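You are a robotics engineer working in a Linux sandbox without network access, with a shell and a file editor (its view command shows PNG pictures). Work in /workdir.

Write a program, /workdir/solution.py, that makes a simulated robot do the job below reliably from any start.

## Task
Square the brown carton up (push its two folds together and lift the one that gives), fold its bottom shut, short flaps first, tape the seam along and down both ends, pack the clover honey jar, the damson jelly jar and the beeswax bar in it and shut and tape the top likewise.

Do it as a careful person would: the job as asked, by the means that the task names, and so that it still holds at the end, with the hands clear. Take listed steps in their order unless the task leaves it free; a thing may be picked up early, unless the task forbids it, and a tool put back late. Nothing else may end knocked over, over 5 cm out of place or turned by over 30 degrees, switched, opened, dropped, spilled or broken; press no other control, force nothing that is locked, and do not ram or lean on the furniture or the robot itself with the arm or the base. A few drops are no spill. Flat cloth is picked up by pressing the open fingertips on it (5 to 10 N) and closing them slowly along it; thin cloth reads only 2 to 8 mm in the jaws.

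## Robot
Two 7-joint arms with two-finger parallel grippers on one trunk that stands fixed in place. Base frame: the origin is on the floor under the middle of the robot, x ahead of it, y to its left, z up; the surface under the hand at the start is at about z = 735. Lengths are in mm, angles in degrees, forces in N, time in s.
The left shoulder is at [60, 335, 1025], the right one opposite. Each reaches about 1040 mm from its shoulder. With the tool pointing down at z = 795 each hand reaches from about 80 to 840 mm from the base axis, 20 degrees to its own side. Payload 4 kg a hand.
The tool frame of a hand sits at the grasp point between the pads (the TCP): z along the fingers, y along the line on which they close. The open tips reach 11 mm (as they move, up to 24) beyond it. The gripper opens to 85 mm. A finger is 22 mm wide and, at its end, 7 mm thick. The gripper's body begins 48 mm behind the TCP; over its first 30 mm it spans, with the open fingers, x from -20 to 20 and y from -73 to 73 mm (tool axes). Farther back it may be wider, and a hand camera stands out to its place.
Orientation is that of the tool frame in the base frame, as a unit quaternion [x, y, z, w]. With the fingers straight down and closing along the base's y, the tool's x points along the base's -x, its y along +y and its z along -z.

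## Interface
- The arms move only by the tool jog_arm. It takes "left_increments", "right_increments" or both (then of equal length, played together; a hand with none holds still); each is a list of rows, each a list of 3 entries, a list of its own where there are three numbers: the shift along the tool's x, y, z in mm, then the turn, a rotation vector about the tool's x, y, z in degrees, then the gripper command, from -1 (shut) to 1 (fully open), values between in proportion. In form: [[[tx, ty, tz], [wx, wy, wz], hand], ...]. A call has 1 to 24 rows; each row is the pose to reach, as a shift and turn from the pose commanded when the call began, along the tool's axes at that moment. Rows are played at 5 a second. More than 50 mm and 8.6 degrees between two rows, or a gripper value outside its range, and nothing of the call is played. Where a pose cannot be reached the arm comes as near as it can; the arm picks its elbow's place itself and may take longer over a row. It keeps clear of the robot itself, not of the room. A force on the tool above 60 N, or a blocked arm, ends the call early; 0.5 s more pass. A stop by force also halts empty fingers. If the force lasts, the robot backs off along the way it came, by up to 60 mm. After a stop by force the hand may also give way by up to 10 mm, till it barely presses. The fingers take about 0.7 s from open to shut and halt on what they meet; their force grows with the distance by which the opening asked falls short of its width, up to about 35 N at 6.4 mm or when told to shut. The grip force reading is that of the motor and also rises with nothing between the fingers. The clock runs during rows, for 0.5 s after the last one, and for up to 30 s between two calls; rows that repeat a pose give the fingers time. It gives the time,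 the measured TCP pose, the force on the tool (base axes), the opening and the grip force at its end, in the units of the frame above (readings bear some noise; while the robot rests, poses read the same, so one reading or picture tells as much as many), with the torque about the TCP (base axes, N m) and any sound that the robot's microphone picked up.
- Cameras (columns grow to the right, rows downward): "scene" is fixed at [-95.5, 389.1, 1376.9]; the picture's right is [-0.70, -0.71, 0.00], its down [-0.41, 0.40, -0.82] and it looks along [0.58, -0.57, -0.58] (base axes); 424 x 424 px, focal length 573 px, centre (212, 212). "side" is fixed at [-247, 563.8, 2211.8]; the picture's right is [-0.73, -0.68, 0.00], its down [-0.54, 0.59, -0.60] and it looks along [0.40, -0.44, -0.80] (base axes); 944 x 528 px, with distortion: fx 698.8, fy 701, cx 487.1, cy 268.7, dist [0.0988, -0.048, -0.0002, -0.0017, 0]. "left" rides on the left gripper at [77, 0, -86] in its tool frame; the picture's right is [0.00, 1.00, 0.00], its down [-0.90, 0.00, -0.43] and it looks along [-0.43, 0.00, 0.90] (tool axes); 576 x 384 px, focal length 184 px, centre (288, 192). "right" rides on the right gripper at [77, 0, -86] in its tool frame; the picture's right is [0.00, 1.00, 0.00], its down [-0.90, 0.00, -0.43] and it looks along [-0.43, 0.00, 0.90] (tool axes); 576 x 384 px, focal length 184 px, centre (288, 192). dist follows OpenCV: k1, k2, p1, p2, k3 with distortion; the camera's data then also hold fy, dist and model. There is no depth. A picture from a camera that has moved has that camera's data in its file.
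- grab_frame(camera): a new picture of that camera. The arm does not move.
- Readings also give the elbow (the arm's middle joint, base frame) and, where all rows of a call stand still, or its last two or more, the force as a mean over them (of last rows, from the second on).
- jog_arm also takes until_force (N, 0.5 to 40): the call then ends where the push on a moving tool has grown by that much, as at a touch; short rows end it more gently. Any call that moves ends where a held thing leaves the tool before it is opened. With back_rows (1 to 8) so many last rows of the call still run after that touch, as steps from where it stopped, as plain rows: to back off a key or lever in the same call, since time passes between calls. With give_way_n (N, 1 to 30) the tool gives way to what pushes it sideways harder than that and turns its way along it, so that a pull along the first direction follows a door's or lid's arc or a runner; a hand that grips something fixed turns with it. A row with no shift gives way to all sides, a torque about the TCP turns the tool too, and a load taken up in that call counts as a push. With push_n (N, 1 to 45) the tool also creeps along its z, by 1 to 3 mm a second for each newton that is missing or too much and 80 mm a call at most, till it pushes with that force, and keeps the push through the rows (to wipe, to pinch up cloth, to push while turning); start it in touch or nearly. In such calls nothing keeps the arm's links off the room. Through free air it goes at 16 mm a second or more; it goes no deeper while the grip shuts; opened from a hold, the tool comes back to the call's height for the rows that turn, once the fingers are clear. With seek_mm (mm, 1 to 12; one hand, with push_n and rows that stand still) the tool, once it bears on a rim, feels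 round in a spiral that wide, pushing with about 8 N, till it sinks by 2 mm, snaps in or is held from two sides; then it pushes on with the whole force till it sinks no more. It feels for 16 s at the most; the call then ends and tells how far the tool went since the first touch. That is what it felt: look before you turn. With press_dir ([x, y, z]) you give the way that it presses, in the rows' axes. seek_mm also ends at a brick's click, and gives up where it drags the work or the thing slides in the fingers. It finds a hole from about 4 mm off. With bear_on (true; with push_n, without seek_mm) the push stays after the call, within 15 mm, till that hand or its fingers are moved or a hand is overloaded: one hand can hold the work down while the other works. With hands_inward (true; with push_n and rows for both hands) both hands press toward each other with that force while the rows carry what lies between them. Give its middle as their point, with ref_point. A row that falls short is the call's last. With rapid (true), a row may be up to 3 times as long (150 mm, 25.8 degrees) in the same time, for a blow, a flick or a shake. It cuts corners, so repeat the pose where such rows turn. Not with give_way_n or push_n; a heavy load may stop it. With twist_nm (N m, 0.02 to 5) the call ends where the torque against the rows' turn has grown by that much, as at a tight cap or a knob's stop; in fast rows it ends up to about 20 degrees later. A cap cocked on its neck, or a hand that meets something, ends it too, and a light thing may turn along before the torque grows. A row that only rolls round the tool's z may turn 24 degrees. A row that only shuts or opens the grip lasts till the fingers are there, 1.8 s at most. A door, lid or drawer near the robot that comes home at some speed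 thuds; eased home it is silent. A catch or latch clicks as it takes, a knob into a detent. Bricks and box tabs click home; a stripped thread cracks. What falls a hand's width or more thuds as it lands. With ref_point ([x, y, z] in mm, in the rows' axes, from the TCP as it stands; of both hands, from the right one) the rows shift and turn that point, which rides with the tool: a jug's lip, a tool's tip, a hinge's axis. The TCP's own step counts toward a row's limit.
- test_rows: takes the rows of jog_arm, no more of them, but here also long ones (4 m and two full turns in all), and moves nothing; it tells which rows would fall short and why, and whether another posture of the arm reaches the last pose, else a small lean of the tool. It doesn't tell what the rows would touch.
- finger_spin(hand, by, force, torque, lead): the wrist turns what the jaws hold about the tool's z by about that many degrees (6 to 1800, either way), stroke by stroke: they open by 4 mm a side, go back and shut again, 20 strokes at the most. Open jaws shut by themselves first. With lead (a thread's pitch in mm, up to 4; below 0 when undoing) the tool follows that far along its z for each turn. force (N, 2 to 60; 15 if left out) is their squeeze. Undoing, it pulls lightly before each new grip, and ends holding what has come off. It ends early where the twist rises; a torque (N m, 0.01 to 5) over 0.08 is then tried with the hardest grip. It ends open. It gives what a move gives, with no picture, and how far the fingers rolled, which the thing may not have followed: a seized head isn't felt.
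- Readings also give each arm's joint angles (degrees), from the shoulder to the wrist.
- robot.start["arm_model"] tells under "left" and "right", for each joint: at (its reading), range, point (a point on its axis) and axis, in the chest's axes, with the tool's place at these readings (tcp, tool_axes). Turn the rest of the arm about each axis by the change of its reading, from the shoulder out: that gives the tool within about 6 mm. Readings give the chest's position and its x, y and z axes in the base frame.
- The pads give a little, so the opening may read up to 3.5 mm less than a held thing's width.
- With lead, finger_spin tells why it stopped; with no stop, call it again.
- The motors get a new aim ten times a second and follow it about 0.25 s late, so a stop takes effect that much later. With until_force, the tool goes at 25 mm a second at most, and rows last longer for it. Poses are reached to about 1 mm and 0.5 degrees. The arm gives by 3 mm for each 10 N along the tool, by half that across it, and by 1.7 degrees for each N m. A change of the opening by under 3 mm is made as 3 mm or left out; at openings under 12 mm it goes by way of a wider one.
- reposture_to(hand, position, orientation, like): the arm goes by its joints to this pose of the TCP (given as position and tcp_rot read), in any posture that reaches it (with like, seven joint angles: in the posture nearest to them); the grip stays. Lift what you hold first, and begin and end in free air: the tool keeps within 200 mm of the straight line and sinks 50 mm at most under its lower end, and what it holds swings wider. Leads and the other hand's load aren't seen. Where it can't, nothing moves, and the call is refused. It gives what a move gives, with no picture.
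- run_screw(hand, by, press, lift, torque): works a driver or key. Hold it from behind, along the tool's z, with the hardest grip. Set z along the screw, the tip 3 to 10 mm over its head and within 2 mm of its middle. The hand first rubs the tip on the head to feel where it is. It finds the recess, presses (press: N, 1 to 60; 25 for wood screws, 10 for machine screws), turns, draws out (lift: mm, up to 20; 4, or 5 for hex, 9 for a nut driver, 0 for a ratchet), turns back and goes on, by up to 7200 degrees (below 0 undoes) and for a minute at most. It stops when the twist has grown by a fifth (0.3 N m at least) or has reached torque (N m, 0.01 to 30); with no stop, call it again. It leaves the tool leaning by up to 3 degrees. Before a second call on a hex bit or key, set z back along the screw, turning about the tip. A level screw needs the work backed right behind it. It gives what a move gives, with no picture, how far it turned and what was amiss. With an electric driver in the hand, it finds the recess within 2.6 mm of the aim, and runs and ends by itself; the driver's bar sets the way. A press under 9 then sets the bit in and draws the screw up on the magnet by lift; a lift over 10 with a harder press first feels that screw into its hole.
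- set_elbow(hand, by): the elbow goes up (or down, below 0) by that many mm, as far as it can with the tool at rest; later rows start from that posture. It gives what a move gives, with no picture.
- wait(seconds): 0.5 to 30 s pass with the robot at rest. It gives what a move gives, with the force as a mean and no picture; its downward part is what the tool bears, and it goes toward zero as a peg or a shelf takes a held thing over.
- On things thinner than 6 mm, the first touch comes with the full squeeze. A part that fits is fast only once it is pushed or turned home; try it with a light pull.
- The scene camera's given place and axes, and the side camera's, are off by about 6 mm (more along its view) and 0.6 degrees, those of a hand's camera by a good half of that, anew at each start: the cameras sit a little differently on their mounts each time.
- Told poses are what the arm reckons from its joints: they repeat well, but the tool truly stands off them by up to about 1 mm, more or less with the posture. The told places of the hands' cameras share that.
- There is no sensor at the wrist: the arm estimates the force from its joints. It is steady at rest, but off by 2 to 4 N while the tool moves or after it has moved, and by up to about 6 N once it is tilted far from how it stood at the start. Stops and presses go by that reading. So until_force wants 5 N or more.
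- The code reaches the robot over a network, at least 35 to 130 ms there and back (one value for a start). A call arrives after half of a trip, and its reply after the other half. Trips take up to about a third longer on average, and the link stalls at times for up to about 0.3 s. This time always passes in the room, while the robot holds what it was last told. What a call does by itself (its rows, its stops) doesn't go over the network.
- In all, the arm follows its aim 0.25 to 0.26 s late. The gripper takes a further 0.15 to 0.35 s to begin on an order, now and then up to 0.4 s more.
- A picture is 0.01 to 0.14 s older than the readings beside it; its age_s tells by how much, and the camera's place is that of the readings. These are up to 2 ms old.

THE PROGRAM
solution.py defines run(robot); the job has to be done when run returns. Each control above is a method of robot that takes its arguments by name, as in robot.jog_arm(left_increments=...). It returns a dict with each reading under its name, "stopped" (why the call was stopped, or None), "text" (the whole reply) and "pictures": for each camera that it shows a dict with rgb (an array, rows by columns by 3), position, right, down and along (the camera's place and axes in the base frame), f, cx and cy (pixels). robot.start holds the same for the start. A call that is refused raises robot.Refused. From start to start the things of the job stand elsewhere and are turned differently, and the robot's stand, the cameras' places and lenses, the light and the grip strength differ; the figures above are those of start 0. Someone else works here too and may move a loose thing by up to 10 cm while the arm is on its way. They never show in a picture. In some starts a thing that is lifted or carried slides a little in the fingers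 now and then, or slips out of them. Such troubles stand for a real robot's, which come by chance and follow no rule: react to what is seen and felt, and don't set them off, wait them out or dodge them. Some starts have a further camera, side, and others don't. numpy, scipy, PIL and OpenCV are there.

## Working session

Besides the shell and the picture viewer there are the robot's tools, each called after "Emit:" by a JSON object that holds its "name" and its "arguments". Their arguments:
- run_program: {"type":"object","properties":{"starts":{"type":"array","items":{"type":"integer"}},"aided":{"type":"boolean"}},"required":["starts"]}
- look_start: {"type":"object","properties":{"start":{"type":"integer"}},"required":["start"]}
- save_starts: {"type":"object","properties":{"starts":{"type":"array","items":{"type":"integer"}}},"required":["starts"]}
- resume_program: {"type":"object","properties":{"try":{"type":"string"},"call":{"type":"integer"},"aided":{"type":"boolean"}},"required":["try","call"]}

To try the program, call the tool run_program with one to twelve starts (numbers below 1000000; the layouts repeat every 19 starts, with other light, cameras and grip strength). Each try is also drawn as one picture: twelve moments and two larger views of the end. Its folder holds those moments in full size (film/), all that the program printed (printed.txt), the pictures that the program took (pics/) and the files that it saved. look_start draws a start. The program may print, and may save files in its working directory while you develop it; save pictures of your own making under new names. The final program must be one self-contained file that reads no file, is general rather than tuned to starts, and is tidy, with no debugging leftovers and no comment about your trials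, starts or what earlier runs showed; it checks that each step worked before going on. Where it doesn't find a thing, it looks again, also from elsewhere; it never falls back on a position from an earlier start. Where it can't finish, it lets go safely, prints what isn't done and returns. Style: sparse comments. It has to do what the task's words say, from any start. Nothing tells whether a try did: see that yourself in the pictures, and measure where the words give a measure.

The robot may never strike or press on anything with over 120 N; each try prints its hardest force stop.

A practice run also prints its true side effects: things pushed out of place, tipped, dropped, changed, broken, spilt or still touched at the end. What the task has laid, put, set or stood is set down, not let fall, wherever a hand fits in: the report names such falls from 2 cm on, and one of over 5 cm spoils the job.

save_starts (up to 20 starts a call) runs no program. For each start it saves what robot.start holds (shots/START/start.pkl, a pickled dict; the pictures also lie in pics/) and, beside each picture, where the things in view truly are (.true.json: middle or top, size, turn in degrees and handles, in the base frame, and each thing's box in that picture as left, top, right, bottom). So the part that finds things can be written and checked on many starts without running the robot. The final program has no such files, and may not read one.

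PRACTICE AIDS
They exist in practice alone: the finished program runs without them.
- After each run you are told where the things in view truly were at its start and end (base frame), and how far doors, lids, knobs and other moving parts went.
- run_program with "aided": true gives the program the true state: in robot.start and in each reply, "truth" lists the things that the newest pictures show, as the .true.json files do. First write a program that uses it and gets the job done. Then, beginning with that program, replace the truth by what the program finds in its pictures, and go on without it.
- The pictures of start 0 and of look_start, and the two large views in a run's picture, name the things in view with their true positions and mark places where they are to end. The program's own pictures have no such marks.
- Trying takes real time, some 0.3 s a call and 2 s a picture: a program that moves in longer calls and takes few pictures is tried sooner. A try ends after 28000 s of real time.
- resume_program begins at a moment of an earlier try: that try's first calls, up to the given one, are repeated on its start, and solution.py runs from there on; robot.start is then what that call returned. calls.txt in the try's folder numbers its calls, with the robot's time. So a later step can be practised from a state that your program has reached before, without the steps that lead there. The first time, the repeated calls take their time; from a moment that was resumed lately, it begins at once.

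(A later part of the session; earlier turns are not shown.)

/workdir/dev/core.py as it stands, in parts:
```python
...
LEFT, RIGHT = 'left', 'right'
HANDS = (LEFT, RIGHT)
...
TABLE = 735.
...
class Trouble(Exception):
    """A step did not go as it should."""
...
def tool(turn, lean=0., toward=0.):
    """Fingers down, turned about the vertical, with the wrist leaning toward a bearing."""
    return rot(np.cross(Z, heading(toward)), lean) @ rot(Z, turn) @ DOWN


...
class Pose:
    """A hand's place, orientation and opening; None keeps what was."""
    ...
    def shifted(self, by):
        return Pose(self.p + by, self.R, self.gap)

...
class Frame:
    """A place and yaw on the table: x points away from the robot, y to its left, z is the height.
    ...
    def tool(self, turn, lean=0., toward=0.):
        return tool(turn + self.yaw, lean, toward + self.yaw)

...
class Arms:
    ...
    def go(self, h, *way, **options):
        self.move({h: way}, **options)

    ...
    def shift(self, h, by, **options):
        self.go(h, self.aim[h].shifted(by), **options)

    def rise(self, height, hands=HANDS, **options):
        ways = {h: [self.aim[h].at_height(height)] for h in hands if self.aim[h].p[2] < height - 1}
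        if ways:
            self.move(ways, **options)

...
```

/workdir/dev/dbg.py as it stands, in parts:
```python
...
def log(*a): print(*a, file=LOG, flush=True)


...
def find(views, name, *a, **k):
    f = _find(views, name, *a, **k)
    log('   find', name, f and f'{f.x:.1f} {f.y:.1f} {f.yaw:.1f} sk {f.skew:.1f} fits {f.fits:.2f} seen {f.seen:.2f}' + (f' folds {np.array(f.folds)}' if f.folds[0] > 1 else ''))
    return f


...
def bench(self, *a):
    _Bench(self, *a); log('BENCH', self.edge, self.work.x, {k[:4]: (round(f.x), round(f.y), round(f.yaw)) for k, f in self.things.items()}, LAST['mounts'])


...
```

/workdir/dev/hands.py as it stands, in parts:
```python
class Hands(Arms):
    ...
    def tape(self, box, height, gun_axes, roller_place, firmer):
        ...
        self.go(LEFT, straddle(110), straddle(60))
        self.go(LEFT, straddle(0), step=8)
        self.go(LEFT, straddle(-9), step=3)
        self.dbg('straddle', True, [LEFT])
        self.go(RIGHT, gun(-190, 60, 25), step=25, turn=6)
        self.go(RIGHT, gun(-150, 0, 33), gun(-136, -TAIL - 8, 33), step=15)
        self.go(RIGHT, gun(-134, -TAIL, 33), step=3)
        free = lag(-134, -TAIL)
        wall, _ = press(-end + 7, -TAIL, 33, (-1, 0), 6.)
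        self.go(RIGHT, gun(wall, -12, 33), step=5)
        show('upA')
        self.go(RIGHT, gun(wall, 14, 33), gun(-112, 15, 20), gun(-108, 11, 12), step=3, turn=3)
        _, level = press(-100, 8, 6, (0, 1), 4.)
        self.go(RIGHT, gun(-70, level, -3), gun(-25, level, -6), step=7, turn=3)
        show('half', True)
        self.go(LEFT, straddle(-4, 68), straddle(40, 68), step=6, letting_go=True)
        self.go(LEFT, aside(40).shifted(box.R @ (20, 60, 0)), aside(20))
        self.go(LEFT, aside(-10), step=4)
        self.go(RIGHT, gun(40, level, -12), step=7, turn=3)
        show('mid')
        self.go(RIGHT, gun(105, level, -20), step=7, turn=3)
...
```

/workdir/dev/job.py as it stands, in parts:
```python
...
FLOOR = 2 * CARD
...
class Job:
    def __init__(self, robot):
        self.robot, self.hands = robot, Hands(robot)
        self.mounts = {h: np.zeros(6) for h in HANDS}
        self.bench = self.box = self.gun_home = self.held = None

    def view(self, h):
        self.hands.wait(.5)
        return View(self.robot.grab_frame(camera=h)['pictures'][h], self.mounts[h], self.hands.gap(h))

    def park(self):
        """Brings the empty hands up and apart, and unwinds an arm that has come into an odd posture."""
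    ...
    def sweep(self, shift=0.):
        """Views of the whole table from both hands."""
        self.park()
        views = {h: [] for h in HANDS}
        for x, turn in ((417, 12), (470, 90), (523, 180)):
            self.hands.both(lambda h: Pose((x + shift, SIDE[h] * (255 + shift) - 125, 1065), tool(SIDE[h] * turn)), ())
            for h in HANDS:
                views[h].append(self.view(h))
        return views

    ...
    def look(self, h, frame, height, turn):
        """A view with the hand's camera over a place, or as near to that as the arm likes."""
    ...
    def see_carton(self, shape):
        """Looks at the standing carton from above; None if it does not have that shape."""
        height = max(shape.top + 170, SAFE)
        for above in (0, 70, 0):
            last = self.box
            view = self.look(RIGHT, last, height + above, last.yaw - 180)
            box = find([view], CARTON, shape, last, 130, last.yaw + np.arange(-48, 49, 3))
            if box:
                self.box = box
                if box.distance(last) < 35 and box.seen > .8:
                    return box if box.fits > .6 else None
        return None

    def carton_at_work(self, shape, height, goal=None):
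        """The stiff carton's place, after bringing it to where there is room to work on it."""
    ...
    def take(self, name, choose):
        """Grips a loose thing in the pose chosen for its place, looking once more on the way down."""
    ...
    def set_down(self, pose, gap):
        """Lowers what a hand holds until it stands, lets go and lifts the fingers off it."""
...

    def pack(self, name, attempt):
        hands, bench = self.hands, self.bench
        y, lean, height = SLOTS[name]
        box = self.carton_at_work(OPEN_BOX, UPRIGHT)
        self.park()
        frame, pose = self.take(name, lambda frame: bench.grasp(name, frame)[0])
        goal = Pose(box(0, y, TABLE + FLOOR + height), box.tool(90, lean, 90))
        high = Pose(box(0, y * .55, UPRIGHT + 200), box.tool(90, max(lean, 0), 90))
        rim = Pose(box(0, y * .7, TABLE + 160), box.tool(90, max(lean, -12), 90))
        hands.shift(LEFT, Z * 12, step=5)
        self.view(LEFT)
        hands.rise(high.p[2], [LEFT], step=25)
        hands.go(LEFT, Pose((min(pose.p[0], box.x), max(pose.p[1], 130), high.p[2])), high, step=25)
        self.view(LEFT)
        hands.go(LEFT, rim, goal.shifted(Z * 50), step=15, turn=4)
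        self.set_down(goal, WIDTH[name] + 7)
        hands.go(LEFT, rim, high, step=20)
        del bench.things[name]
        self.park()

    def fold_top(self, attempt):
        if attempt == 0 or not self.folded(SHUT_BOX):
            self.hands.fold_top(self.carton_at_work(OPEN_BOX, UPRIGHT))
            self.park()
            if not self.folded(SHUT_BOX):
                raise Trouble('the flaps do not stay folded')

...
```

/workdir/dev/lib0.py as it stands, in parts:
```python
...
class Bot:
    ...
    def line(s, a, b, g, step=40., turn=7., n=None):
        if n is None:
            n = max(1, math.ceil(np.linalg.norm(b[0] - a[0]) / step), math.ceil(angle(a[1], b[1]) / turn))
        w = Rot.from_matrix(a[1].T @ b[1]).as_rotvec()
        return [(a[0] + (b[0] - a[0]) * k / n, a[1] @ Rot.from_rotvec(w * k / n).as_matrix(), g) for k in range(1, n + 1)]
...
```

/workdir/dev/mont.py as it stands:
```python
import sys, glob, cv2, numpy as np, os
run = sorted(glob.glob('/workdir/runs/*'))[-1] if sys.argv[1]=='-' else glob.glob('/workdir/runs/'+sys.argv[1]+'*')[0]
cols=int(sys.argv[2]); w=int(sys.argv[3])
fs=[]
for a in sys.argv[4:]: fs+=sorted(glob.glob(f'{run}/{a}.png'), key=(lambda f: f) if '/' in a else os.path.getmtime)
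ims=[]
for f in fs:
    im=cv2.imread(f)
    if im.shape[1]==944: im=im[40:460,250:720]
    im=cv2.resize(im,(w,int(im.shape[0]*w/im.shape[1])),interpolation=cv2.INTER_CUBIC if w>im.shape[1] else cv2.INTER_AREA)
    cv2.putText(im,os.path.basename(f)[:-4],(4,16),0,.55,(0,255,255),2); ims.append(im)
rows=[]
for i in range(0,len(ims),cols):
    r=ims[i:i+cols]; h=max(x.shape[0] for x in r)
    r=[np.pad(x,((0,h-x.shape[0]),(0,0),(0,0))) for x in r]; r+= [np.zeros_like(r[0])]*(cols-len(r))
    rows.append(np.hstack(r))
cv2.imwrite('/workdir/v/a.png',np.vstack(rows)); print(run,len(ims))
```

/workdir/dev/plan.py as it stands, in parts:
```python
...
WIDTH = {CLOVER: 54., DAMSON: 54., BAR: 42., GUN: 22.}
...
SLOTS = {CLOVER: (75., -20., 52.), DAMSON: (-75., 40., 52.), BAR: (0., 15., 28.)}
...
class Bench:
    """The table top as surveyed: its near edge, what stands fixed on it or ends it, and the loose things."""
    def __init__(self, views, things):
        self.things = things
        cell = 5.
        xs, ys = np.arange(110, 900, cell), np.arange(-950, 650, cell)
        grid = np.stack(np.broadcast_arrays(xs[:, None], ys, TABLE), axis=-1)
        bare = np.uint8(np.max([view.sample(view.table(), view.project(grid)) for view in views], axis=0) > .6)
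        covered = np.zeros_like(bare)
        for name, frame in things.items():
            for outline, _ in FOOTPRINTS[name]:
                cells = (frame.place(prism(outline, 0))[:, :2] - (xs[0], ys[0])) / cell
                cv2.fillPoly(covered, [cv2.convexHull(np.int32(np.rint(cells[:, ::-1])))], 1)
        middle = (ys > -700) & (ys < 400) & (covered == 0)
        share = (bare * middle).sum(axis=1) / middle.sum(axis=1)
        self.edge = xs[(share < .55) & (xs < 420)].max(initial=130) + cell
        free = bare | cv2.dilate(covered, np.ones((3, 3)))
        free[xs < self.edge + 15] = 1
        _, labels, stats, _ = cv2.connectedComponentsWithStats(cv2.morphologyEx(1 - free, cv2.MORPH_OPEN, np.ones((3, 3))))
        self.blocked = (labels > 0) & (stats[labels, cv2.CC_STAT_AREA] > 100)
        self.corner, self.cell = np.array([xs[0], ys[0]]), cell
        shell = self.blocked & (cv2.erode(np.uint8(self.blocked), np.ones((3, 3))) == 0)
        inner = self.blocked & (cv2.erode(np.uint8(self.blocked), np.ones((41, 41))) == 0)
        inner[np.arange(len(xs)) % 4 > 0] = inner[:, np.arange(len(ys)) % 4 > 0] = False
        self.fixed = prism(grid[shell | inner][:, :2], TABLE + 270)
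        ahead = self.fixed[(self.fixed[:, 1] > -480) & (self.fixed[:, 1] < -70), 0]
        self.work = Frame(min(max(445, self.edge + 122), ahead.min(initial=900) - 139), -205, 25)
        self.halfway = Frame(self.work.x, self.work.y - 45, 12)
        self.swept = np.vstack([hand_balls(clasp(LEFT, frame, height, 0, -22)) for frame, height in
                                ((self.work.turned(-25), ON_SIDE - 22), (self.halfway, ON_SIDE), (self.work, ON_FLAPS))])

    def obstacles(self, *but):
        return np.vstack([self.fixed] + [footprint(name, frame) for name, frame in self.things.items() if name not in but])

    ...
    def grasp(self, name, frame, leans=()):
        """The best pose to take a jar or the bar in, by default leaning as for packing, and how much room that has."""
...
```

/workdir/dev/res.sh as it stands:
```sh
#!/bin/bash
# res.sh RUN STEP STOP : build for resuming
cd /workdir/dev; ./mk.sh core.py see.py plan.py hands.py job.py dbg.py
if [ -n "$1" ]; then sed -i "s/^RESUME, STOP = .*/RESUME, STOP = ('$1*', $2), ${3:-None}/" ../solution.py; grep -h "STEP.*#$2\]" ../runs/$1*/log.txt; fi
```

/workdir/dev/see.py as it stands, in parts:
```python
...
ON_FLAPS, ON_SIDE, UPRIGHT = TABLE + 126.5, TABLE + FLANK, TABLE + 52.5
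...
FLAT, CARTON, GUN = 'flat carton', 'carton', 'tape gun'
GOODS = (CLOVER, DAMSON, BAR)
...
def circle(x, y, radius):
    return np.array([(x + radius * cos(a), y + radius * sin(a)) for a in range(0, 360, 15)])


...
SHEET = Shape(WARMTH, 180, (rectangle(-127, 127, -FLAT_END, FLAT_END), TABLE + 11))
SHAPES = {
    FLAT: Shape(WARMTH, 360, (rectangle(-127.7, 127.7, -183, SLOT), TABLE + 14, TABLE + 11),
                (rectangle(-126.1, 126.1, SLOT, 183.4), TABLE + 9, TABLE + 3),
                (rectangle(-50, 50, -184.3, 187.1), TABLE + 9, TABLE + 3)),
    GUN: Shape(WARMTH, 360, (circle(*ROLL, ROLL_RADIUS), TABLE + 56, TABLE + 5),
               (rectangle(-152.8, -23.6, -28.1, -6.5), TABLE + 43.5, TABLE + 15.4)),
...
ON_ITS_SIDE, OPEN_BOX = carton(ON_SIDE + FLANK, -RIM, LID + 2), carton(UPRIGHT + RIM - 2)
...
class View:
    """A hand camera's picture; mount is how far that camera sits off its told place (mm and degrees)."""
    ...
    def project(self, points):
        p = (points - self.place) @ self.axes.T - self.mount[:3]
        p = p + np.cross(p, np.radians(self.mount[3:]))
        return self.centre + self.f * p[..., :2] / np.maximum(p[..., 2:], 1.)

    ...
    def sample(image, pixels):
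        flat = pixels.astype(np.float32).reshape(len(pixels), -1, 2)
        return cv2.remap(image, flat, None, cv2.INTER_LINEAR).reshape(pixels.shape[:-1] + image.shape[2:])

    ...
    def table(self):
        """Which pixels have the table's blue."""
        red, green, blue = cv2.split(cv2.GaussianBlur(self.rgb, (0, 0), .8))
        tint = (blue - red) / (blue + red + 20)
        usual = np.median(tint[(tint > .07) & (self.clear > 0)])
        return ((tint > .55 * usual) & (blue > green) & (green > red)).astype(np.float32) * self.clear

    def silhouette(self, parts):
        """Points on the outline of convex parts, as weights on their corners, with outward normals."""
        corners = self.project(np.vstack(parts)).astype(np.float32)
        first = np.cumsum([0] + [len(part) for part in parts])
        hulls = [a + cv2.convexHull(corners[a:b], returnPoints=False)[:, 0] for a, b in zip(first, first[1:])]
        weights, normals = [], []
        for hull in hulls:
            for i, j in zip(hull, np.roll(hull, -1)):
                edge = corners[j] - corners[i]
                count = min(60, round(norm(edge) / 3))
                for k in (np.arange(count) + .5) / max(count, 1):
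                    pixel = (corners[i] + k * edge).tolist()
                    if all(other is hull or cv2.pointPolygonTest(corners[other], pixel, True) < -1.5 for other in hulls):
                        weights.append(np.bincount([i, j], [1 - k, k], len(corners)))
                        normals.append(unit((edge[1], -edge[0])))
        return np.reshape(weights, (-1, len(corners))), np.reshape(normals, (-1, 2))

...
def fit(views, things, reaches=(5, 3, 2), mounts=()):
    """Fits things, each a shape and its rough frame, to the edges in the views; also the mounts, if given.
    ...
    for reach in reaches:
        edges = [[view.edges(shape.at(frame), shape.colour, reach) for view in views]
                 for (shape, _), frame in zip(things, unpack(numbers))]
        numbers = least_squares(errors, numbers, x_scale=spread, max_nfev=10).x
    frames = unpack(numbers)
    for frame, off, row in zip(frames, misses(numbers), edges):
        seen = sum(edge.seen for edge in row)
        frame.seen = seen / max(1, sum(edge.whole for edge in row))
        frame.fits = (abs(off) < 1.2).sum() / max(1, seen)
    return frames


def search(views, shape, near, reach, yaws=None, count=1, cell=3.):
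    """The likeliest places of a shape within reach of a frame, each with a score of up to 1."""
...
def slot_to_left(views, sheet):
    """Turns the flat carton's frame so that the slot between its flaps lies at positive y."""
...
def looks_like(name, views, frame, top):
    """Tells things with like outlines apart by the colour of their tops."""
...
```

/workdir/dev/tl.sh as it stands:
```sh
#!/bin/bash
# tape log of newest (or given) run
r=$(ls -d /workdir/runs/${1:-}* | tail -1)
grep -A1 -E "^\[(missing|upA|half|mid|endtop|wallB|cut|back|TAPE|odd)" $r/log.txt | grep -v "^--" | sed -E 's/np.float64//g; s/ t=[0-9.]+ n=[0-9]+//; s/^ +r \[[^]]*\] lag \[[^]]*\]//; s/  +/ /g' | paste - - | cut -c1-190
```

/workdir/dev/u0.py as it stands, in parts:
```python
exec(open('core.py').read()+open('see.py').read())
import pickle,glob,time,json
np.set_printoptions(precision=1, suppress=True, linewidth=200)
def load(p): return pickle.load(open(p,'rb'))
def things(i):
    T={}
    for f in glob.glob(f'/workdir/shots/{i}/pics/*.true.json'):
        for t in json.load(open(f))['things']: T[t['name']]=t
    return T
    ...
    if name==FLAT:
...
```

View /workdir/v/a.png

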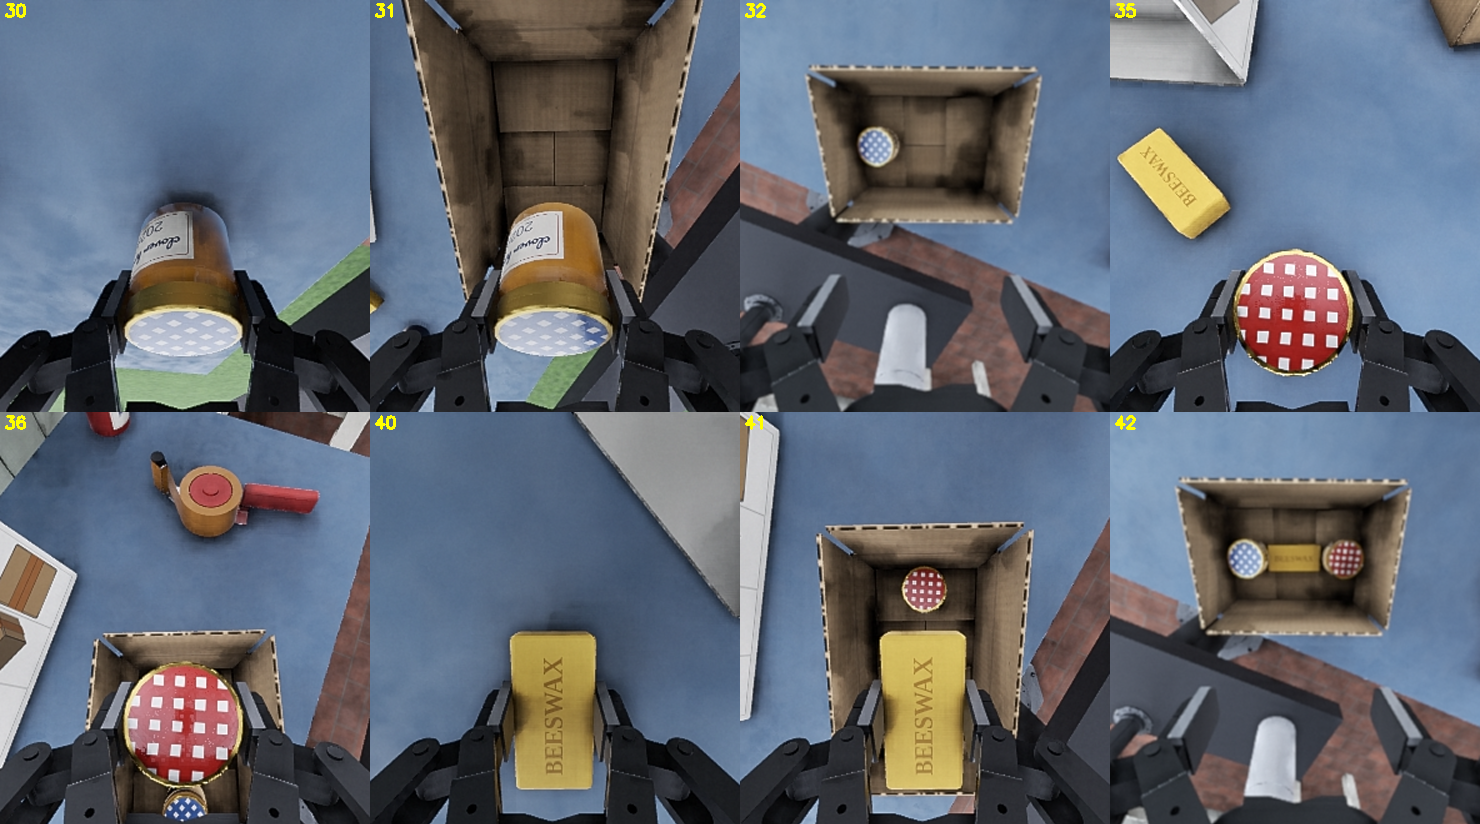

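```bash
cd /workdir/dev; python3 - <<'EOF'
s=open('job.py').read()
s=s.replace('''            view = self.look(RIGHT, last, height + above, last.yaw - 180)
            box = find([view], CARTON, shape, last, 130, last.yaw + np.arange(-48, 49, 3))
''','''            self.overhead = self.look(RIGHT, last, height + above, last.yaw - 180)
            box = find([self.overhead], CARTON, shape, last, 130, last.yaw + np.arange(-48, 49, 3))
''')
s=s.replace("self.bench = self.box = self.gun_home = self.held = None","self.bench = self.box = self.overhead = self.gun_home = self.held = None")
a=s.index("    def pack(self"); b=s.index("    def fold_top(self")
s=s[:a]+'''    def packed(self, name):
        """Whether the last view into the carton shows a thing at its place."""
        place = Frame(*self.box(0, SLOTS[name][0])[:2])
        return looks_like(name, [self.overhead], place, SHAPES[name].top + FLOOR)

    def pack(self, name, attempt):
        box = self.carton_at_work(OPEN_BOX, UPRIGHT)
        if not self.packed(name):
            self.park()
            self.put_in(name, box)
            self.park()
            if not (self.see_carton(OPEN_BOX) and self.packed(name)):
                raise Trouble(f'the {name} is not at its place in the carton')
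        del self.bench.things[name]

    def put_in(self, name, box):
        hands = self.hands
        y, lean, height = SLOTS[name]
        _, pose = self.take(name, lambda frame: self.bench.grasp(name, frame)[0])
        goal = Pose(box(0, y, TABLE + FLOOR + height), box.tool(90, lean, 90))
        high = Pose(box(0, y * .55, UPRIGHT + 200), box.tool(90, max(lean, 0), 90))
        rim = Pose(box(0, y * .7, TABLE + 160), box.tool(90, max(lean, -12), 90))
        self.view(LEFT)
        hands.shift(LEFT, Z * 12, step=5)
        hands.rise(high.p[2], [LEFT], step=25)
        hands.go(LEFT, Pose((min(pose.p[0], box.x), max(pose.p[1], 130), high.p[2])), high, step=25)
        self.view(LEFT)
        hands.go(LEFT, rim, goal.shifted(Z * 50), step=15, turn=4)
        self.set_down(goal, WIDTH[name] + 7)
        hands.go(LEFT, rim, high, step=20)

'''+s[b:]
open('job.py','w').write(s)
EOF
./res.sh; cat > sm.sh <<'EOF'
#!/bin/bash
# summary of runs: sm.sh 052 053
for p in "$@"; do for r in /workdir/runs/$p*; do echo "== $(basename $r): $(grep -v '^real' $r/printed.txt | tr '\n' ';' | cut -c1-600) $(grep real $r/printed.txt)"
grep -E "TAPE|NOTE|odd" $r/log.txt | sed -E 's/np.float64//g; s/ t=[0-9.]+//; s/^ +//' | cut -c1-200; done; done
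EOF
chmod +x sm.sh
```

```text
(no output)
```

Emit:
{"name": "run_program", "arguments": {"starts": [2,15], "aided": true}}

```text
start 2: the program ran to its end; ended at 177 s after 101 calls; force stops 0; side effects: none; picture: runs/052_start2/film.png
truly, at the start (base frame, mm): brown carton middle [393.0, -129.0, 737.0], turned -93.0 degrees; clover honey jar middle [236.0, -46.0, 768.0], turned 11.0 degrees; brown carton inside top [348.0, -126.0, 813.0], turned -93.0 degrees; damson jelly jar middle [311.0, 73.0, 768.0], turned 42.0 degrees; beeswax bar middle [600.0, 133.0, 747.0], turned 35.0 degrees; brown carton back top flap middle [473.0, -284.0, 746.0], turned to 0.0 degrees (shut 90.0, open 0.0); brown carton back wall middle [384.0, -279.0, 746.0], turned to 178.0 degrees (shut 90.0, open 0.0); carton leaflet middle [692.0, -204.0, 868.0], turned -105.0 degrees; brown carton right wall middle [382.0, -314.0, 739.0], turned to 2.0 degrees (shut 90.0, open 0.0); brown carton front top flap middle [481.0, -134.0, 737.0], turned to 0.0 degrees (shut 90.0, open 0.0); brown carton back bottom flap middle [296.0, -274.0, 746.0], turned to 0.0 degrees (shut 90.0, open 0.0); brown carton right bottom flap middle [297.0, -309.0, 739.0], turned to -0.0 degrees (shut 90.0, open 0.0); brown carton left top flap middle [479.0, -99.0, 743.0], turned to 0.0 degrees (shut 90.0, open 0.0); brown carton left wall middle [395.0, -94.0, 743.0], turned to 2.0 degrees (shut 90.0, open 0.0); brown carton front bottom flap middle [304.0, -124.0, 737.0], turned to 0.0 degrees (shut 90.0, open 0.0); brown carton left bottom flap middle [310.0, -89.0, 743.0], turned to 0.0 degrees (shut 90.0, open 0.0)
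truly, at the end (base frame, mm): brown carton middle [325.0, -153.0, 737.0], turned -100.0 degrees; clover honey jar middle [187.0, -49.0, 768.0], turned 6.0 degrees; brown carton inside top [281.0, -146.0, 813.0], turned -100.0 degrees; damson jelly jar middle [311.0, 73.0, 768.0], turned 42.0 degrees; beeswax bar middle [600.0, 133.0, 747.0], turned 35.0 degrees; red tape gun middle [492.0, -566.0, 764.0], turned 4.0 degrees; brown carton back top flap middle [387.0, -316.0, 746.0], turned to 0.0 degrees (shut 90.0, open 0.0); brown carton right wall middle [294.0, -336.0, 739.0], turned to 2.0 degrees (shut 90.0, open 0.0); brown carton back wall middle [300.0, -301.0, 746.0], turned to 178.0 degrees (shut 90.0, open 0.0); carton leaflet middle [692.0, -204.0, 868.0], turned -105.0 degrees; brown carton right bottom flap middle [210.0, -321.0, 739.0], turned to 0.0 degrees (shut 90.0, open 0.0); brown carton left top flap middle [415.0, -133.0, 743.0], turned to 0.0 degrees (shut 90.0, open 0.0); brown carton front top flap middle [412.0, -168.0, 737.0], turned to 0.0 degrees (shut 90.0, open 0.0); brown carton back bottom flap middle [212.0, -286.0, 746.0], turned to -0.8 degrees (shut 90.0, open 0.0)
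truly, parts that move: brown carton back top flap turns from 90 (shut) to 0 (open) degrees: 0 at the start, 0 to 0 on the way, 0 at the end; brown carton back wall turns from 90 (shut) to 0 (open) degrees: 178 at the start, 178 to 178 on the way, 178 at the end; brown carton right wall turns from 90 (shut) to 0 (open) degrees: 2 at the start, 2 to 2 on the way, 2 at the end; brown carton front top flap turns from 90 (shut) to 0 (open) degrees: 0 at the start, 0 to 0 on the way, 0 at the end; brown carton back bottom flap turns from 90 (shut) to 0 (open) degrees: 0 at the start, -0.8 to 0 on the way, -0.8 at the end; brown carton right bottom flap turns from 90 (shut) to 0 (open) degrees: -0 at the start, -0 to -0 on the way, 0 at the end; brown carton left top flap turns from 90 (shut) to 0 (open) degrees: 0 at the start, 0 to 0 on the way, 0 at the end; brown carton left wall turns from 90 (shut) to 0 (open) degrees: 2 at the start, 2 to 2 on the way, 2 at the end
Trouble at "open the carton": the right hand is out of reach
Trouble at "open the carton": the right hand is out of reach
Not done: open the carton, square it up, fold the bottom, tape the bottom, turn the carton upright, pack the clover honey jar, pack the damson jelly jar, pack the beeswax bar, fold the top, tape the top
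real 170

start 15: the program ran to its end; ended at 992 s after 450 calls; force stops 0; side effects: none; picture: runs/052_start15/film.png
truly, at the start (base frame, mm): brown carton middle [428.0, -140.0, 737.0], turned -111.0 degrees; clover honey jar middle [437.0, 109.0, 768.0], turned 63.0 degrees; brown carton inside top [387.0, -124.0, 813.0], turned -111.0 degrees; damson jelly jar middle [444.0, 205.0, 768.0], turned -12.0 degrees; beeswax bar middle [323.0, 107.0, 747.0], turned -31.0 degrees; brown carton back top flap middle [456.0, -312.0, 746.0], turned to 0.0 degrees (shut 90.0, open 0.0); brown carton back wall middle [374.0, -279.0, 746.0], turned to 178.0 degrees (shut 90.0, open 0.0); brown carton right top flap middle [440.0, -343.0, 739.0], turned to -0.0 degrees (shut 90.0, open 0.0); brown carton front top flap middle [511.0, -172.0, 737.0], turned to 0.0 degrees (shut 90.0, open 0.0); brown carton right wall middle [361.0, -312.0, 739.0], turned to 2.0 degrees (shut 90.0, open 0.0); brown carton left top flap middle [520.0, -138.0, 743.0], turned to 0.0 degrees (shut 90.0, open 0.0); carton leaflet middle [701.0, -67.0, 868.0], turned -85.0 degrees; brown carton left wall middle [441.0, -107.0, 743.0], turned to 2.0 degrees (shut 90.0, open 0.0); brown carton back bottom flap middle [291.0, -247.0, 746.0], turned to 0.0 degrees (shut 90.0, open 0.0); brown carton right bottom flap middle [282.0, -281.0, 739.0], turned to -0.0 degrees (shut 90.0, open 0.0); brown carton front bottom flap middle [346.0, -107.0, 737.0], turned to 0.0 degrees (shut 90.0, open 0.0)
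truly, at the end (base frame, mm): brown carton middle [515.0, -172.0, 787.0], turned -67.0 degrees; clover honey jar middle [416.0, -138.0, 775.0], turned 102.0 degrees; brown carton inside top [445.0, -203.0, 743.0], turned -67.0 degrees; beeswax bar middle [446.0, -206.0, 754.0], turned -66.0 degrees; brown carton right top flap middle [474.0, -274.0, 834.0], turned to 90.0 degrees (shut 90.0, open 0.0); red tape gun middle [452.0, -561.0, 764.0], turned 21.0 degrees; brown carton right wall middle [490.0, -308.0, 787.0], turned to 87.5 degrees (shut 90.0, open 0.0); brown carton back top flap middle [412.0, -224.0, 838.0], turned to 90.3 degrees (shut 90.0, open 0.0); brown carton left top flap middle [418.0, -138.0, 834.0], turned to 90.0 degrees (shut 90.0, open 0.0); brown carton front top flap middle [480.0, -188.0, 838.0], turned to 90.3 degrees (shut 90.0, open 0.0); brown carton left wall middle [401.0, -103.0, 787.0], turned to 87.5 degrees (shut 90.0, open 0.0); brown carton back wall middle [377.0, -239.0, 787.0], turned to 92.5 degrees (shut 90.0, open 0.0); carton leaflet middle [701.0, -67.0, 868.0], turned -85.0 degrees; brown carton back bottom flap middle [412.0, -224.0, 737.0], turned to 90.0 degrees (shut 90.0, open 0.0); brown carton left bottom flap middle [418.0, -138.0, 740.0], turned to 89.7 degrees (shut 90.0, open 0.0); brown carton front bottom flap middle [480.0, -188.0, 737.0], turned to 90.0 degrees (shut 90.0, open 0.0)
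truly, parts that move: brown carton back top flap turns from 90 (shut) to 0 (open) degrees: 0 at the start, -0.2 to 90.3 on the way, 90.3 at the end; brown carton back wall turns from 90 (shut) to 0 (open) degrees: 178 at the start, 46.3 to 178 on the way, 92.5 at the end; brown carton right top flap turns from 90 (shut) to 0 (open) degrees: -0 at the start, -0 to 109.9 on the way, 90 at the end; brown carton front top flap turns from 90 (shut) to 0 (open) degrees: 0 at the start, 0 to 90.9 on the way, 90.3 at the end; brown carton right wall turns from 90 (shut) to 0 (open) degrees: 2 at the start, 2 to 133.7 on the way, 87.5 at the end; brown carton left top flap turns from 90 (shut) to 0 (open) degrees: 0 at the start, 0 to 110.4 on the way, 90 at the end; brown carton left wall turns from 90 (shut) to 0 (open) degrees: 2 at the start, 2 to 133.7 on the way, 87.5 at the end; brown carton back bottom flap turns from 90 (shut) to 0 (open) degrees: 0 at the start, 0 to 90.3 on the way, 90 at the end
Done.
real 1177
```

```bash
/workdir/dev/sm.sh 052 053
```

```text
== 052_start15: Done.; real 1177
[odd] n=90
[TAPE [(1.0), (1.0), (1.0)]] n=219
[TAPE [(1.0), (1.0), (1.0)]] n=427
== 052_start2: Trouble at "open the carton": the right hand is out of reach;Trouble at "open the carton": the right hand is out of reach;Not done: open the carton, square it up, fold the bottom, tape the bottom, turn the carton upright, pack the clover honey jar, pack the damson jelly jar, pack the beeswax bar, fold the top, tape the top; real 170
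NOTE ['right hand out of reach, approached as far as the arm can: row 10 (row 10: joint 4 at its end (1 is at the shoulder); short by 7.0 mm and 0.0 degrees)']
NOTE ['right hand out of reach, approached as far as the arm can: row 2 (row 2: joint 4, 7 at its end (1 is at the shoulder); short by 11.0 mm and 0.0 degrees)']
[odd] n=75
== 053*:  grep: /workdir/runs/053*/printed.txt: No such file or directory
grep: /workdir/runs/053*/printed.txt: No such file or directory
grep: /workdir/runs/053*/log.txt: No such file or directory
```

```bash
cd /workdir; grep -vE "^   [lr] \[" runs/052_start2/log.txt | sed -E 's/^ *(ST[0-9]+)[^|]*/\1/' | cut -c1-230 | head -50; cd dev; python3 mont.py 052_start2 6 250 'film/*'
```

```text
[STEP find the things #0] t=0.0 n=None
[parked] t=4.6 n=3
ST1| box [ 388.5 -204.   741. ] -3.4 | brown [393, -129, 737] -93 0 | clover [236, -46, 768] 11 0 | damson [311, 73, 768] 42 0 | beeswax [600, 133, 747] 35 0 | red [493, -567, 764] 4 0
ST2| box [ 388.5 -204.   741. ] -3.4 | brown [393, -129, 737] -93 0 | clover [236, -46, 768] 11 0 | damson [311, 73, 768] 42 0 | beeswax [600, 133, 747] 35 0 | red [493, -567, 764] 4 0
ST3| box [ 388.5 -204.   741. ] -3.4 | brown [393, -129, 737] -93 0 | clover [236, -46, 768] 11 0 | damson [311, 73, 768] 42 0 | beeswax [600, 133, 747] 35 0 | red [493, -567, 764] 4 0
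ST4| box [ 388.5 -204.   741. ] -3.4 | brown [393, -129, 737] -93 0 | clover [236, -46, 768] 11 0 | damson [311, 73, 768] 42 0 | beeswax [600, 133, 747] 35 0 | red [493, -567, 764] 4 0
ST5| box [ 388.5 -204.   741. ] -3.4 | brown [393, -129, 737] -93 0 | clover [236, -46, 768] 11 0 | damson [311, 73, 768] 42 0 | beeswax [600, 133, 747] 35 0 | red [493, -567, 764] 4 0
ST6| box [ 388.5 -204.   741. ] -3.4 | brown [393, -129, 737] -93 0 | clover [236, -46, 768] 11 0 | damson [311, 73, 768] 42 0 | beeswax [600, 133, 747] 35 0 | red [493, -567, 764] 4 0
   find tape gun 492.1 -566.4 4.4 sk 0.0 fits 0.96 seen 0.94
   find clover honey jar 234.8 -44.9 0.6 sk -0.0 fits 0.85 seen 0.56
   find damson jelly jar 310.4 73.4 2.0 sk -0.0 fits 0.92 seen 1.00
   find beeswax bar 600.7 133.9 35.3 sk -0.0 fits 0.99 seen 1.00
BENCH 160.0 36.0 {'flat': (388, -204, -3), 'tape': (492, -567, 4), 'clov': (235, -45, 3), 'dams': (310, 73, 1), 'bees': (601, 134, 36)} {'left': array([-2.7,  2.3, -1.4,  0.1, -0.2,  0.1]), 'right': array([-1.6,  2.4, 11.2, -0.1, 
[STEP make room #1] t=19.6 n=18
[parked] t=24.8 n=19
ST7| box [ 388.5 -204.   741. ] -3.4 | brown [393, -129, 737] -93 0 | clover [236, -46, 768] 11 0 | damson [311, 73, 768] 42 0 | beeswax [600, 133, 747] 35 0 | red [493, -567, 764] 4 0
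   find tape gun 492.0 -566.4 4.3 sk 0.0 fits 0.99 seen 1.00
ST8| box [ 388.5 -204.   741. ] -3.4 | brown [393, -129, 737] -93 0 | clover [236, -46, 768] 11 0 | damson [311, 73, 768] 42 0 | beeswax [600, 133, 747] 35 0 | red [493, -567, 764] 4 0
   find tape gun 492.0 -566.3 4.2 sk 0.0 fits 0.99 seen 1.00
ST9| box [ 388.5 -204.   741. ] -3.4 | brown [393, -129, 737] -93 0 | clover [236, -46, 768] 11 0 | damson [311, 73, 768] 42 0 | beeswax [600, 133, 747] 35 0 | red [493, -567, 764] 4 0
[again tape gun 0.8 0.88 0.84] t=34.0 n=28
[gripped] t=43.4 n=31
[set] t=47.4 n=34
[parked] t=55.8 n=38
ST10| brown [393, -129, 737] -93 0 | clover [236, -46, 768] 11 0 | damson [311, 73, 768] 42 0 | beeswax [600, 133, 747] 35 0 | red [522, -640, 764] 25 0
   find tape gun 521.3 -639.5 24.8 sk 0.0 fits 0.99 seen 1.00
[STEP open the carton #2] t=59.3 n=41
ST11| box [ 388.5 -204.   741. ] -3.4 | brown [393, -129, 737] -93 0 | clover [236, -46, 768] 11 0 | damson [311, 73, 768] 42 0 | beeswax [600, 133, 747] 35 0
   find flat carton 386.6 -204.0 -3.2 sk -0.0 fits 0.97 seen 1.00
[press] t=75.1 n=48
   NOTE ['right hand out of reach, approached as far as the arm can: row 10 (row 10: joint 4 at its end (1 is at the shoulder); short by 7.0 mm and 0.0 degrees)']
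[trouble] t=77.6 n=49
ST12| box [ 313.  -225.   741.5] -9.4 | brown [325, -151, 738] -99 1 | clover [187, -49, 768] 6 0 | damson [311, 73, 768] 42 0 | beeswax [600, 133, 747] 35 0 | red [522, -640, 764] 25 0
File "solution.py", line 1393, in persist
    step(attempt)
    ~~~~^^^^^^^^^
  File "solution.py", line 1224, in stand_up
    tube = hands.open_tube(self.flat_at_work())
                           ~~~~~~~~~~~~~~~~~^^
  File "solution.py", line 1243, in flat_at_work
    self.hands.drag_flat([flat] + bench.flat_way(flat, step))
    ~~~~~~~~~~~~~~~~~~~~^^^^^^^^^^^^^^^^^^^^^^^^^^^^^^^^^^^^^
  File "solution.py", line 772, in drag_flat
    self.both(on, *[(frame, TABLE + 5) for frame in way[1:]], step=12, turn=4)
    ~~~~~~~~~^^^^^^^^^^^^^^^^^^^^^^^^^^^^^^^^^^^^^^^^^^^^^^^^^^^^^^^^^^^^^^^^^
  File "solution.py", line 269, in both
    self.move({h: [pose(h, *a) for a in args] for h in HANDS}, **options)
    ~~~~~~~~~^^^^^^^^^^^^^^^^^^^^^^^^^^^^^^^^^^^^^^^^^^^^^^^^^^^^^^^^^^^^
  File "solution.py", line 262, in move
    raise Trouble(stopped)
/workdir/runs/052_start2 12
```

View /workdir/v/a.png

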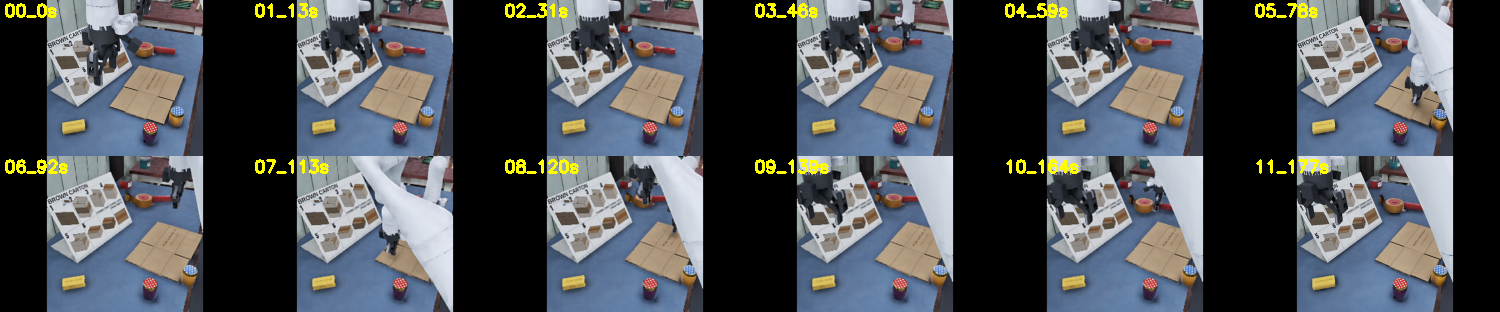

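```bash
cd /workdir/dev; cat > u9.py <<'EOF'
exec(open('u0.py').read()); exec(open('plan.py').read())
import sys
def survey(run):
    V={h:[] for h in HANDS}; mounts={h:np.zeros(6) for h in HANDS}; T={}
    for n in range(1,7):
        f=glob.glob(f'{run}/d{n:03d}_*.pkl')[0]; h=f.split('_')[-1][:-4]; D=load(f); V[h].append(View(D['pic'],mounts[h]))
        T.update({t['name']:t for t in D['truth'] or []})
    A=V[LEFT]+V[RIGHT]
    sheet,=search(A,SHEET,Frame(460,-130),340,cell=5.)
    flat,=fit(A,[(SHAPES[FLAT],slot_to_left(A,sheet))],(9,5,3),list(mounts.values()))
    F={FLAT:flat,GUN:find(V[RIGHT],GUN,SHAPES[GUN],Frame(470,-500),360)}
    for k in GOODS: F[k]=find(V[LEFT],k,SHAPES[k],Frame(470,130),360)
    return A,F,T
def picture(A,B):
    xs,ys=np.arange(900,100,-2.5),np.arange(650,-950,-2.5)
    grid=np.stack(np.broadcast_arrays(xs[:,None],ys,TABLE),axis=-1); S=0;W=1e-6
    for v in A:
        p=v.project(grid); w=v.sample(v.clear,p)*(1e-3+v.sample(v.table(),p)); S=S+v.sample(v.rgb,p)*w[...,None]; W=W+w
    im=np.uint8(S/W[...,None])[:,:,::-1].copy(); P=lambda p:(int((650-p[1])/2.5),int((900-p[0])/2.5))
    for p in B.obstacles(): cv2.circle(im,P(p),1,(0,0,255),-1)
    cv2.line(im,P((B.edge,600)),P((B.edge,-900)),(0,255,0)); cv2.circle(im,P(B.work.origin),4,(0,255,255),-1)
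    return im,P
if __name__=='__main__':
    ims=[]
    for a in sys.argv[1:]:
      for run in glob.glob(f'/workdir/runs/{a}'):
        A,F,T=survey(run); B=Bench(A,F); print(run[14:],B.edge,B.work.x); ims.append(picture(A,B)[0])
    while len(ims)%2: ims.append(ims[0]*0)
    cv2.imwrite('/workdir/v/a.png',np.vstack([np.hstack(ims[k:k+2]) for k in range(0,len(ims),2)]))
EOF
python3 u9.py '052*' '048*' '047*'
```

```text
052_start15 230.0 445.0
052_start2 160.0 36.0
048_start6 280.0 445.0
047_start13 280.0 445.0
```

View /workdir/v/a.png

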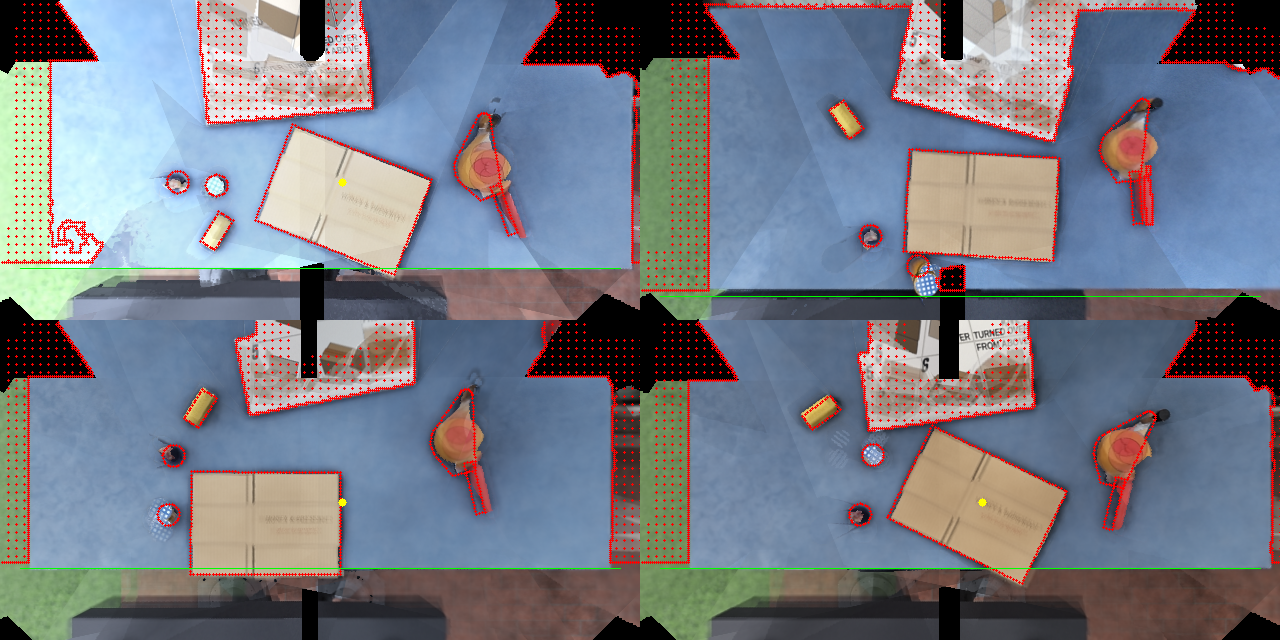

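```bash
cd /workdir/dev; python3 - <<'EOF'
s=open('see.py').read()
s=s.replace('''    def silhouette(self, parts):''','''    def plain(self):
        """Which pixels are neither hidden nor washed out."""
        return (self.rgb.min(axis=2) < 200) * self.clear

    def silhouette(self, parts):''')
open('see.py','w').write(s)
s=open('plan.py').read()
s=s.replace('''        bare = np.uint8(np.max([view.sample(view.table(), view.project(grid)) for view in views], axis=0) > .6)
''','''        bare, plain = (np.uint8(np.max([view.sample(mask(view), view.project(grid)) for view in views], axis=0) > .6)
                       for mask in (View.table, View.plain))
''')
s=s.replace('''        free[xs < self.edge + 15] = 1
''','''        free[xs < self.edge + 15] = free[(xs[:, None] < 500) & (abs(ys + 150) < 600) & (plain == 0)] = 1
''')
s=s.replace("ahead = self.fixed[(self.fixed[:, 1] > -480) & (self.fixed[:, 1] < -70), 0]","ahead = self.fixed[(abs(self.fixed[:, 1] + 275) < 205) & (self.fixed[:, 0] > 480), 0]")
open('plan.py','w').write(s)
s=open('job.py').read()
s=s.replace("((417, 12), (470, 90), (523, 180))","((390, 5), (470, 90), (523, 180))")
open('job.py','w').write(s)
EOF
python3 u9.py '052*'; grep -A1 -E "^\[(missing|half|endtop|wallB)" ../runs/052_start15/log.txt | grep -v "^--" | sed -E 's/ t=[0-9.]+ n=[0-9]+//; s/^ +r \[[^]]*\] lag \[[^]]*\]//; s/  +/ /g; s/ aim \[[^]]*\]//' | paste - - | cut -c1-160; grep -E "find" ../runs/052_start15/log.txt | awk '{for(i=1;i<=NF;i++) if($i=="fits" && $(i+1)<0.8 || $i=="None") print}' | cut -c1-100; grep again ../runs/052_start15/log.txt | cut -c1-50 | tr '\n' ' '
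```

```text
052_start15 230.0 445.0
052_start2 160.0 411.0
[missing 0.8 free [0.1 0.3] roller [ -0.4 -124.6 -57.7]]	 F [ 3.7 -2.8 -3.4] T [-0.6 0.1 0.1] 22.4 -73 90 -117 95 60 71 169
[missing -0.4 free [0.1 0.3] roller [ 0.2 -97.9 12.7]] rip rip	 F [ 1. -2.8 6. ] T [0.6 0.5 0.4] 22.4 -73 64 -125 110 65 66 153
[half roller [ 0.3 -24.5 12.3]] rip rip rip	 F [ 3. -1.1 8.1] T [0.1 0.6 0.3] 22.4 -70 45 -128 121 70 61 132
[endtop roller [ 0. 101.5 11.8]] rip rip	 F [ 1.6 -0.6 5.8] T [-0.2 0.1 0. ] 22.4 -55 10 -126 120 64 58 114
[missing 0.5 free [0. 0.4] roller [ 0.7 125. -8.5]] rip	 F [ 0.8 3.4 -3. ] T [0.8 0.9 0.1] 22.4 -70 -27 -148 110 58 64 114
[wallB roller [ 1.2 125. -57.7]] rip	 F [ 0.8 3.6 -3.1] T [0.9 0.8 0.1] 22.4 -80 -31 -160 114 64 64 103
[missing 0.3 free [-0.5 0.9] roller [ -0.2 -125.7 -57.1]] rip	 F [ 2.8 -5.4 -3.1] T [-0.5 -0. 0.3] 21.9 -81 92 -106 104 62 59 170
[missing 0.7 free [-0.5 0.9] roller [ 0.4 -98.2 12.2]] rip	 F [ 0.1 -0.7 4.9] T [0.3 0.3 0.1] 21.9 -80 62 -114 122 72 50 145
[half roller [ 0.5 -25.7 11.7]] rip rip rip	 F [ 4. -0.1 3.7] T [0.1 0.5 0.3] 21.9 -72 38 -117 133 82 46 115
[endtop roller [ -0.3 102.3 11.2]] rip rip	 F [ 2.5 -1.8 6.9] T [-0.2 0.4 0.2] 21.9 -51 -8 -108 127 62 35 105
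[missing -0.0 free [0.3 0.2] roller [ 0.5 125.8 -8.6]] rip	 F [ 0.3 5.6 -2.3] T [ 0.7 0.9 -0.1] 21.9 -86 -35 -166 110 63 66 100
[wallB roller [ 0.2 125.4 -57.2]] rip snap rip	 F [ 1.9 4.1 -3.5] T [0.7 0.9 0. ] 21.9 -90 -41 -171 112 67 66 91
   find beeswax bar 322.7 107.6 -32.0 sk 0.0 fits 0.74 seen 1.00
   find beeswax bar None
   find clover honey jar None
   find beeswax bar 323.7 108.0 -31.4 sk -0.0 fits 0.65 seen 1.00
   find clover honey jar None
   find beeswax bar 421.4 334.4 -31.5 sk 0.0 fits 0.60 seen 1.00
   find carton 448.7 -204.3 26.7 sk -1.7 fits 0.77 seen 1.00
   find carton 447.4 -203.7 28.4 sk -1.8 fits 0.72 seen 1.00 folds [90. 90.]
   find carton 447.4 -203.5 28.4 sk -1.9 fits 0.75 seen 1.00 folds [90. 90.]
   find carton 442.5 -247.5 12.6 sk 0.0 fits 0.72 seen 1.00
   find carton 444.5 -205.1 23.7 sk 0.0 fits 0.75 seen 1.00
   find carton 444.4 -204.9 23.7 sk 0.0 fits 0.76 seen 1.00
   find carton 444.6 -204.9 23.6 sk 0.0 fits 0.73 seen 1.00
   find carton 444.4 -205.1 23.7 sk 0.0 fits 0.75 seen 1.00
   find carton 444.6 -205.0 23.6 sk 0.0 fits 0.75 seen 1.00
   find carton 444.6 -204.9 23.7 sk 0.0 fits 0.75 seen 1.00
   find beeswax bar 420.0 334.4 -31.6 sk 0.0 fits 0.53 seen 1.00
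   find carton 444.6 -205.1 23.6 sk 0.0 fits 0.74 seen 1.00
   find carton 444.5 -205.0 23.7 sk 0.0 fits 0.74 seen 1.00
[again clover honey jar 0.5 0.96 1.00] t=30.6 n=25 [again beeswax bar 1.7 0.99 1.00] t=62.4 n=43 [again tape gun 0.5 0.94 0.84] t=108.2 n=66 [again tape gun 1.3 0.86 0.74] t=367.2 n=165 [again clover honey jar 0.4 0.98 1.00] t=588.3 n=2 [again damson jelly jar 0.7 0.94 1.00] t=640.2 n=2 [again beeswax bar 2.0 0.99 1.00] t=697.3 n=323 [again tape gun 1.4 0.86 0.74] t=815.9 n=374 [again tape gun 0.5 0.94 0.84] t=963.6 n=436 
```

```bash
cd /workdir/dev; sed -i 's/(abs(off) < 1.2).sum()/(abs(off) < 1.5).sum()/' see.py; sed -i 's/(-1, 0), 6\.)/(-1, 0), 6.5)/; s/(0, 1), 4\.)/(0, 1), 5.)/; s/press(-100, 8, 6/press(-100, 7.5, 6/' hands.py; ./res.sh; (for i in 1 2 3; do sleep 200; top -b -n1 | head -15; done > /tmp/top.txt 2>&1 &)
```

```text
(no output)
```

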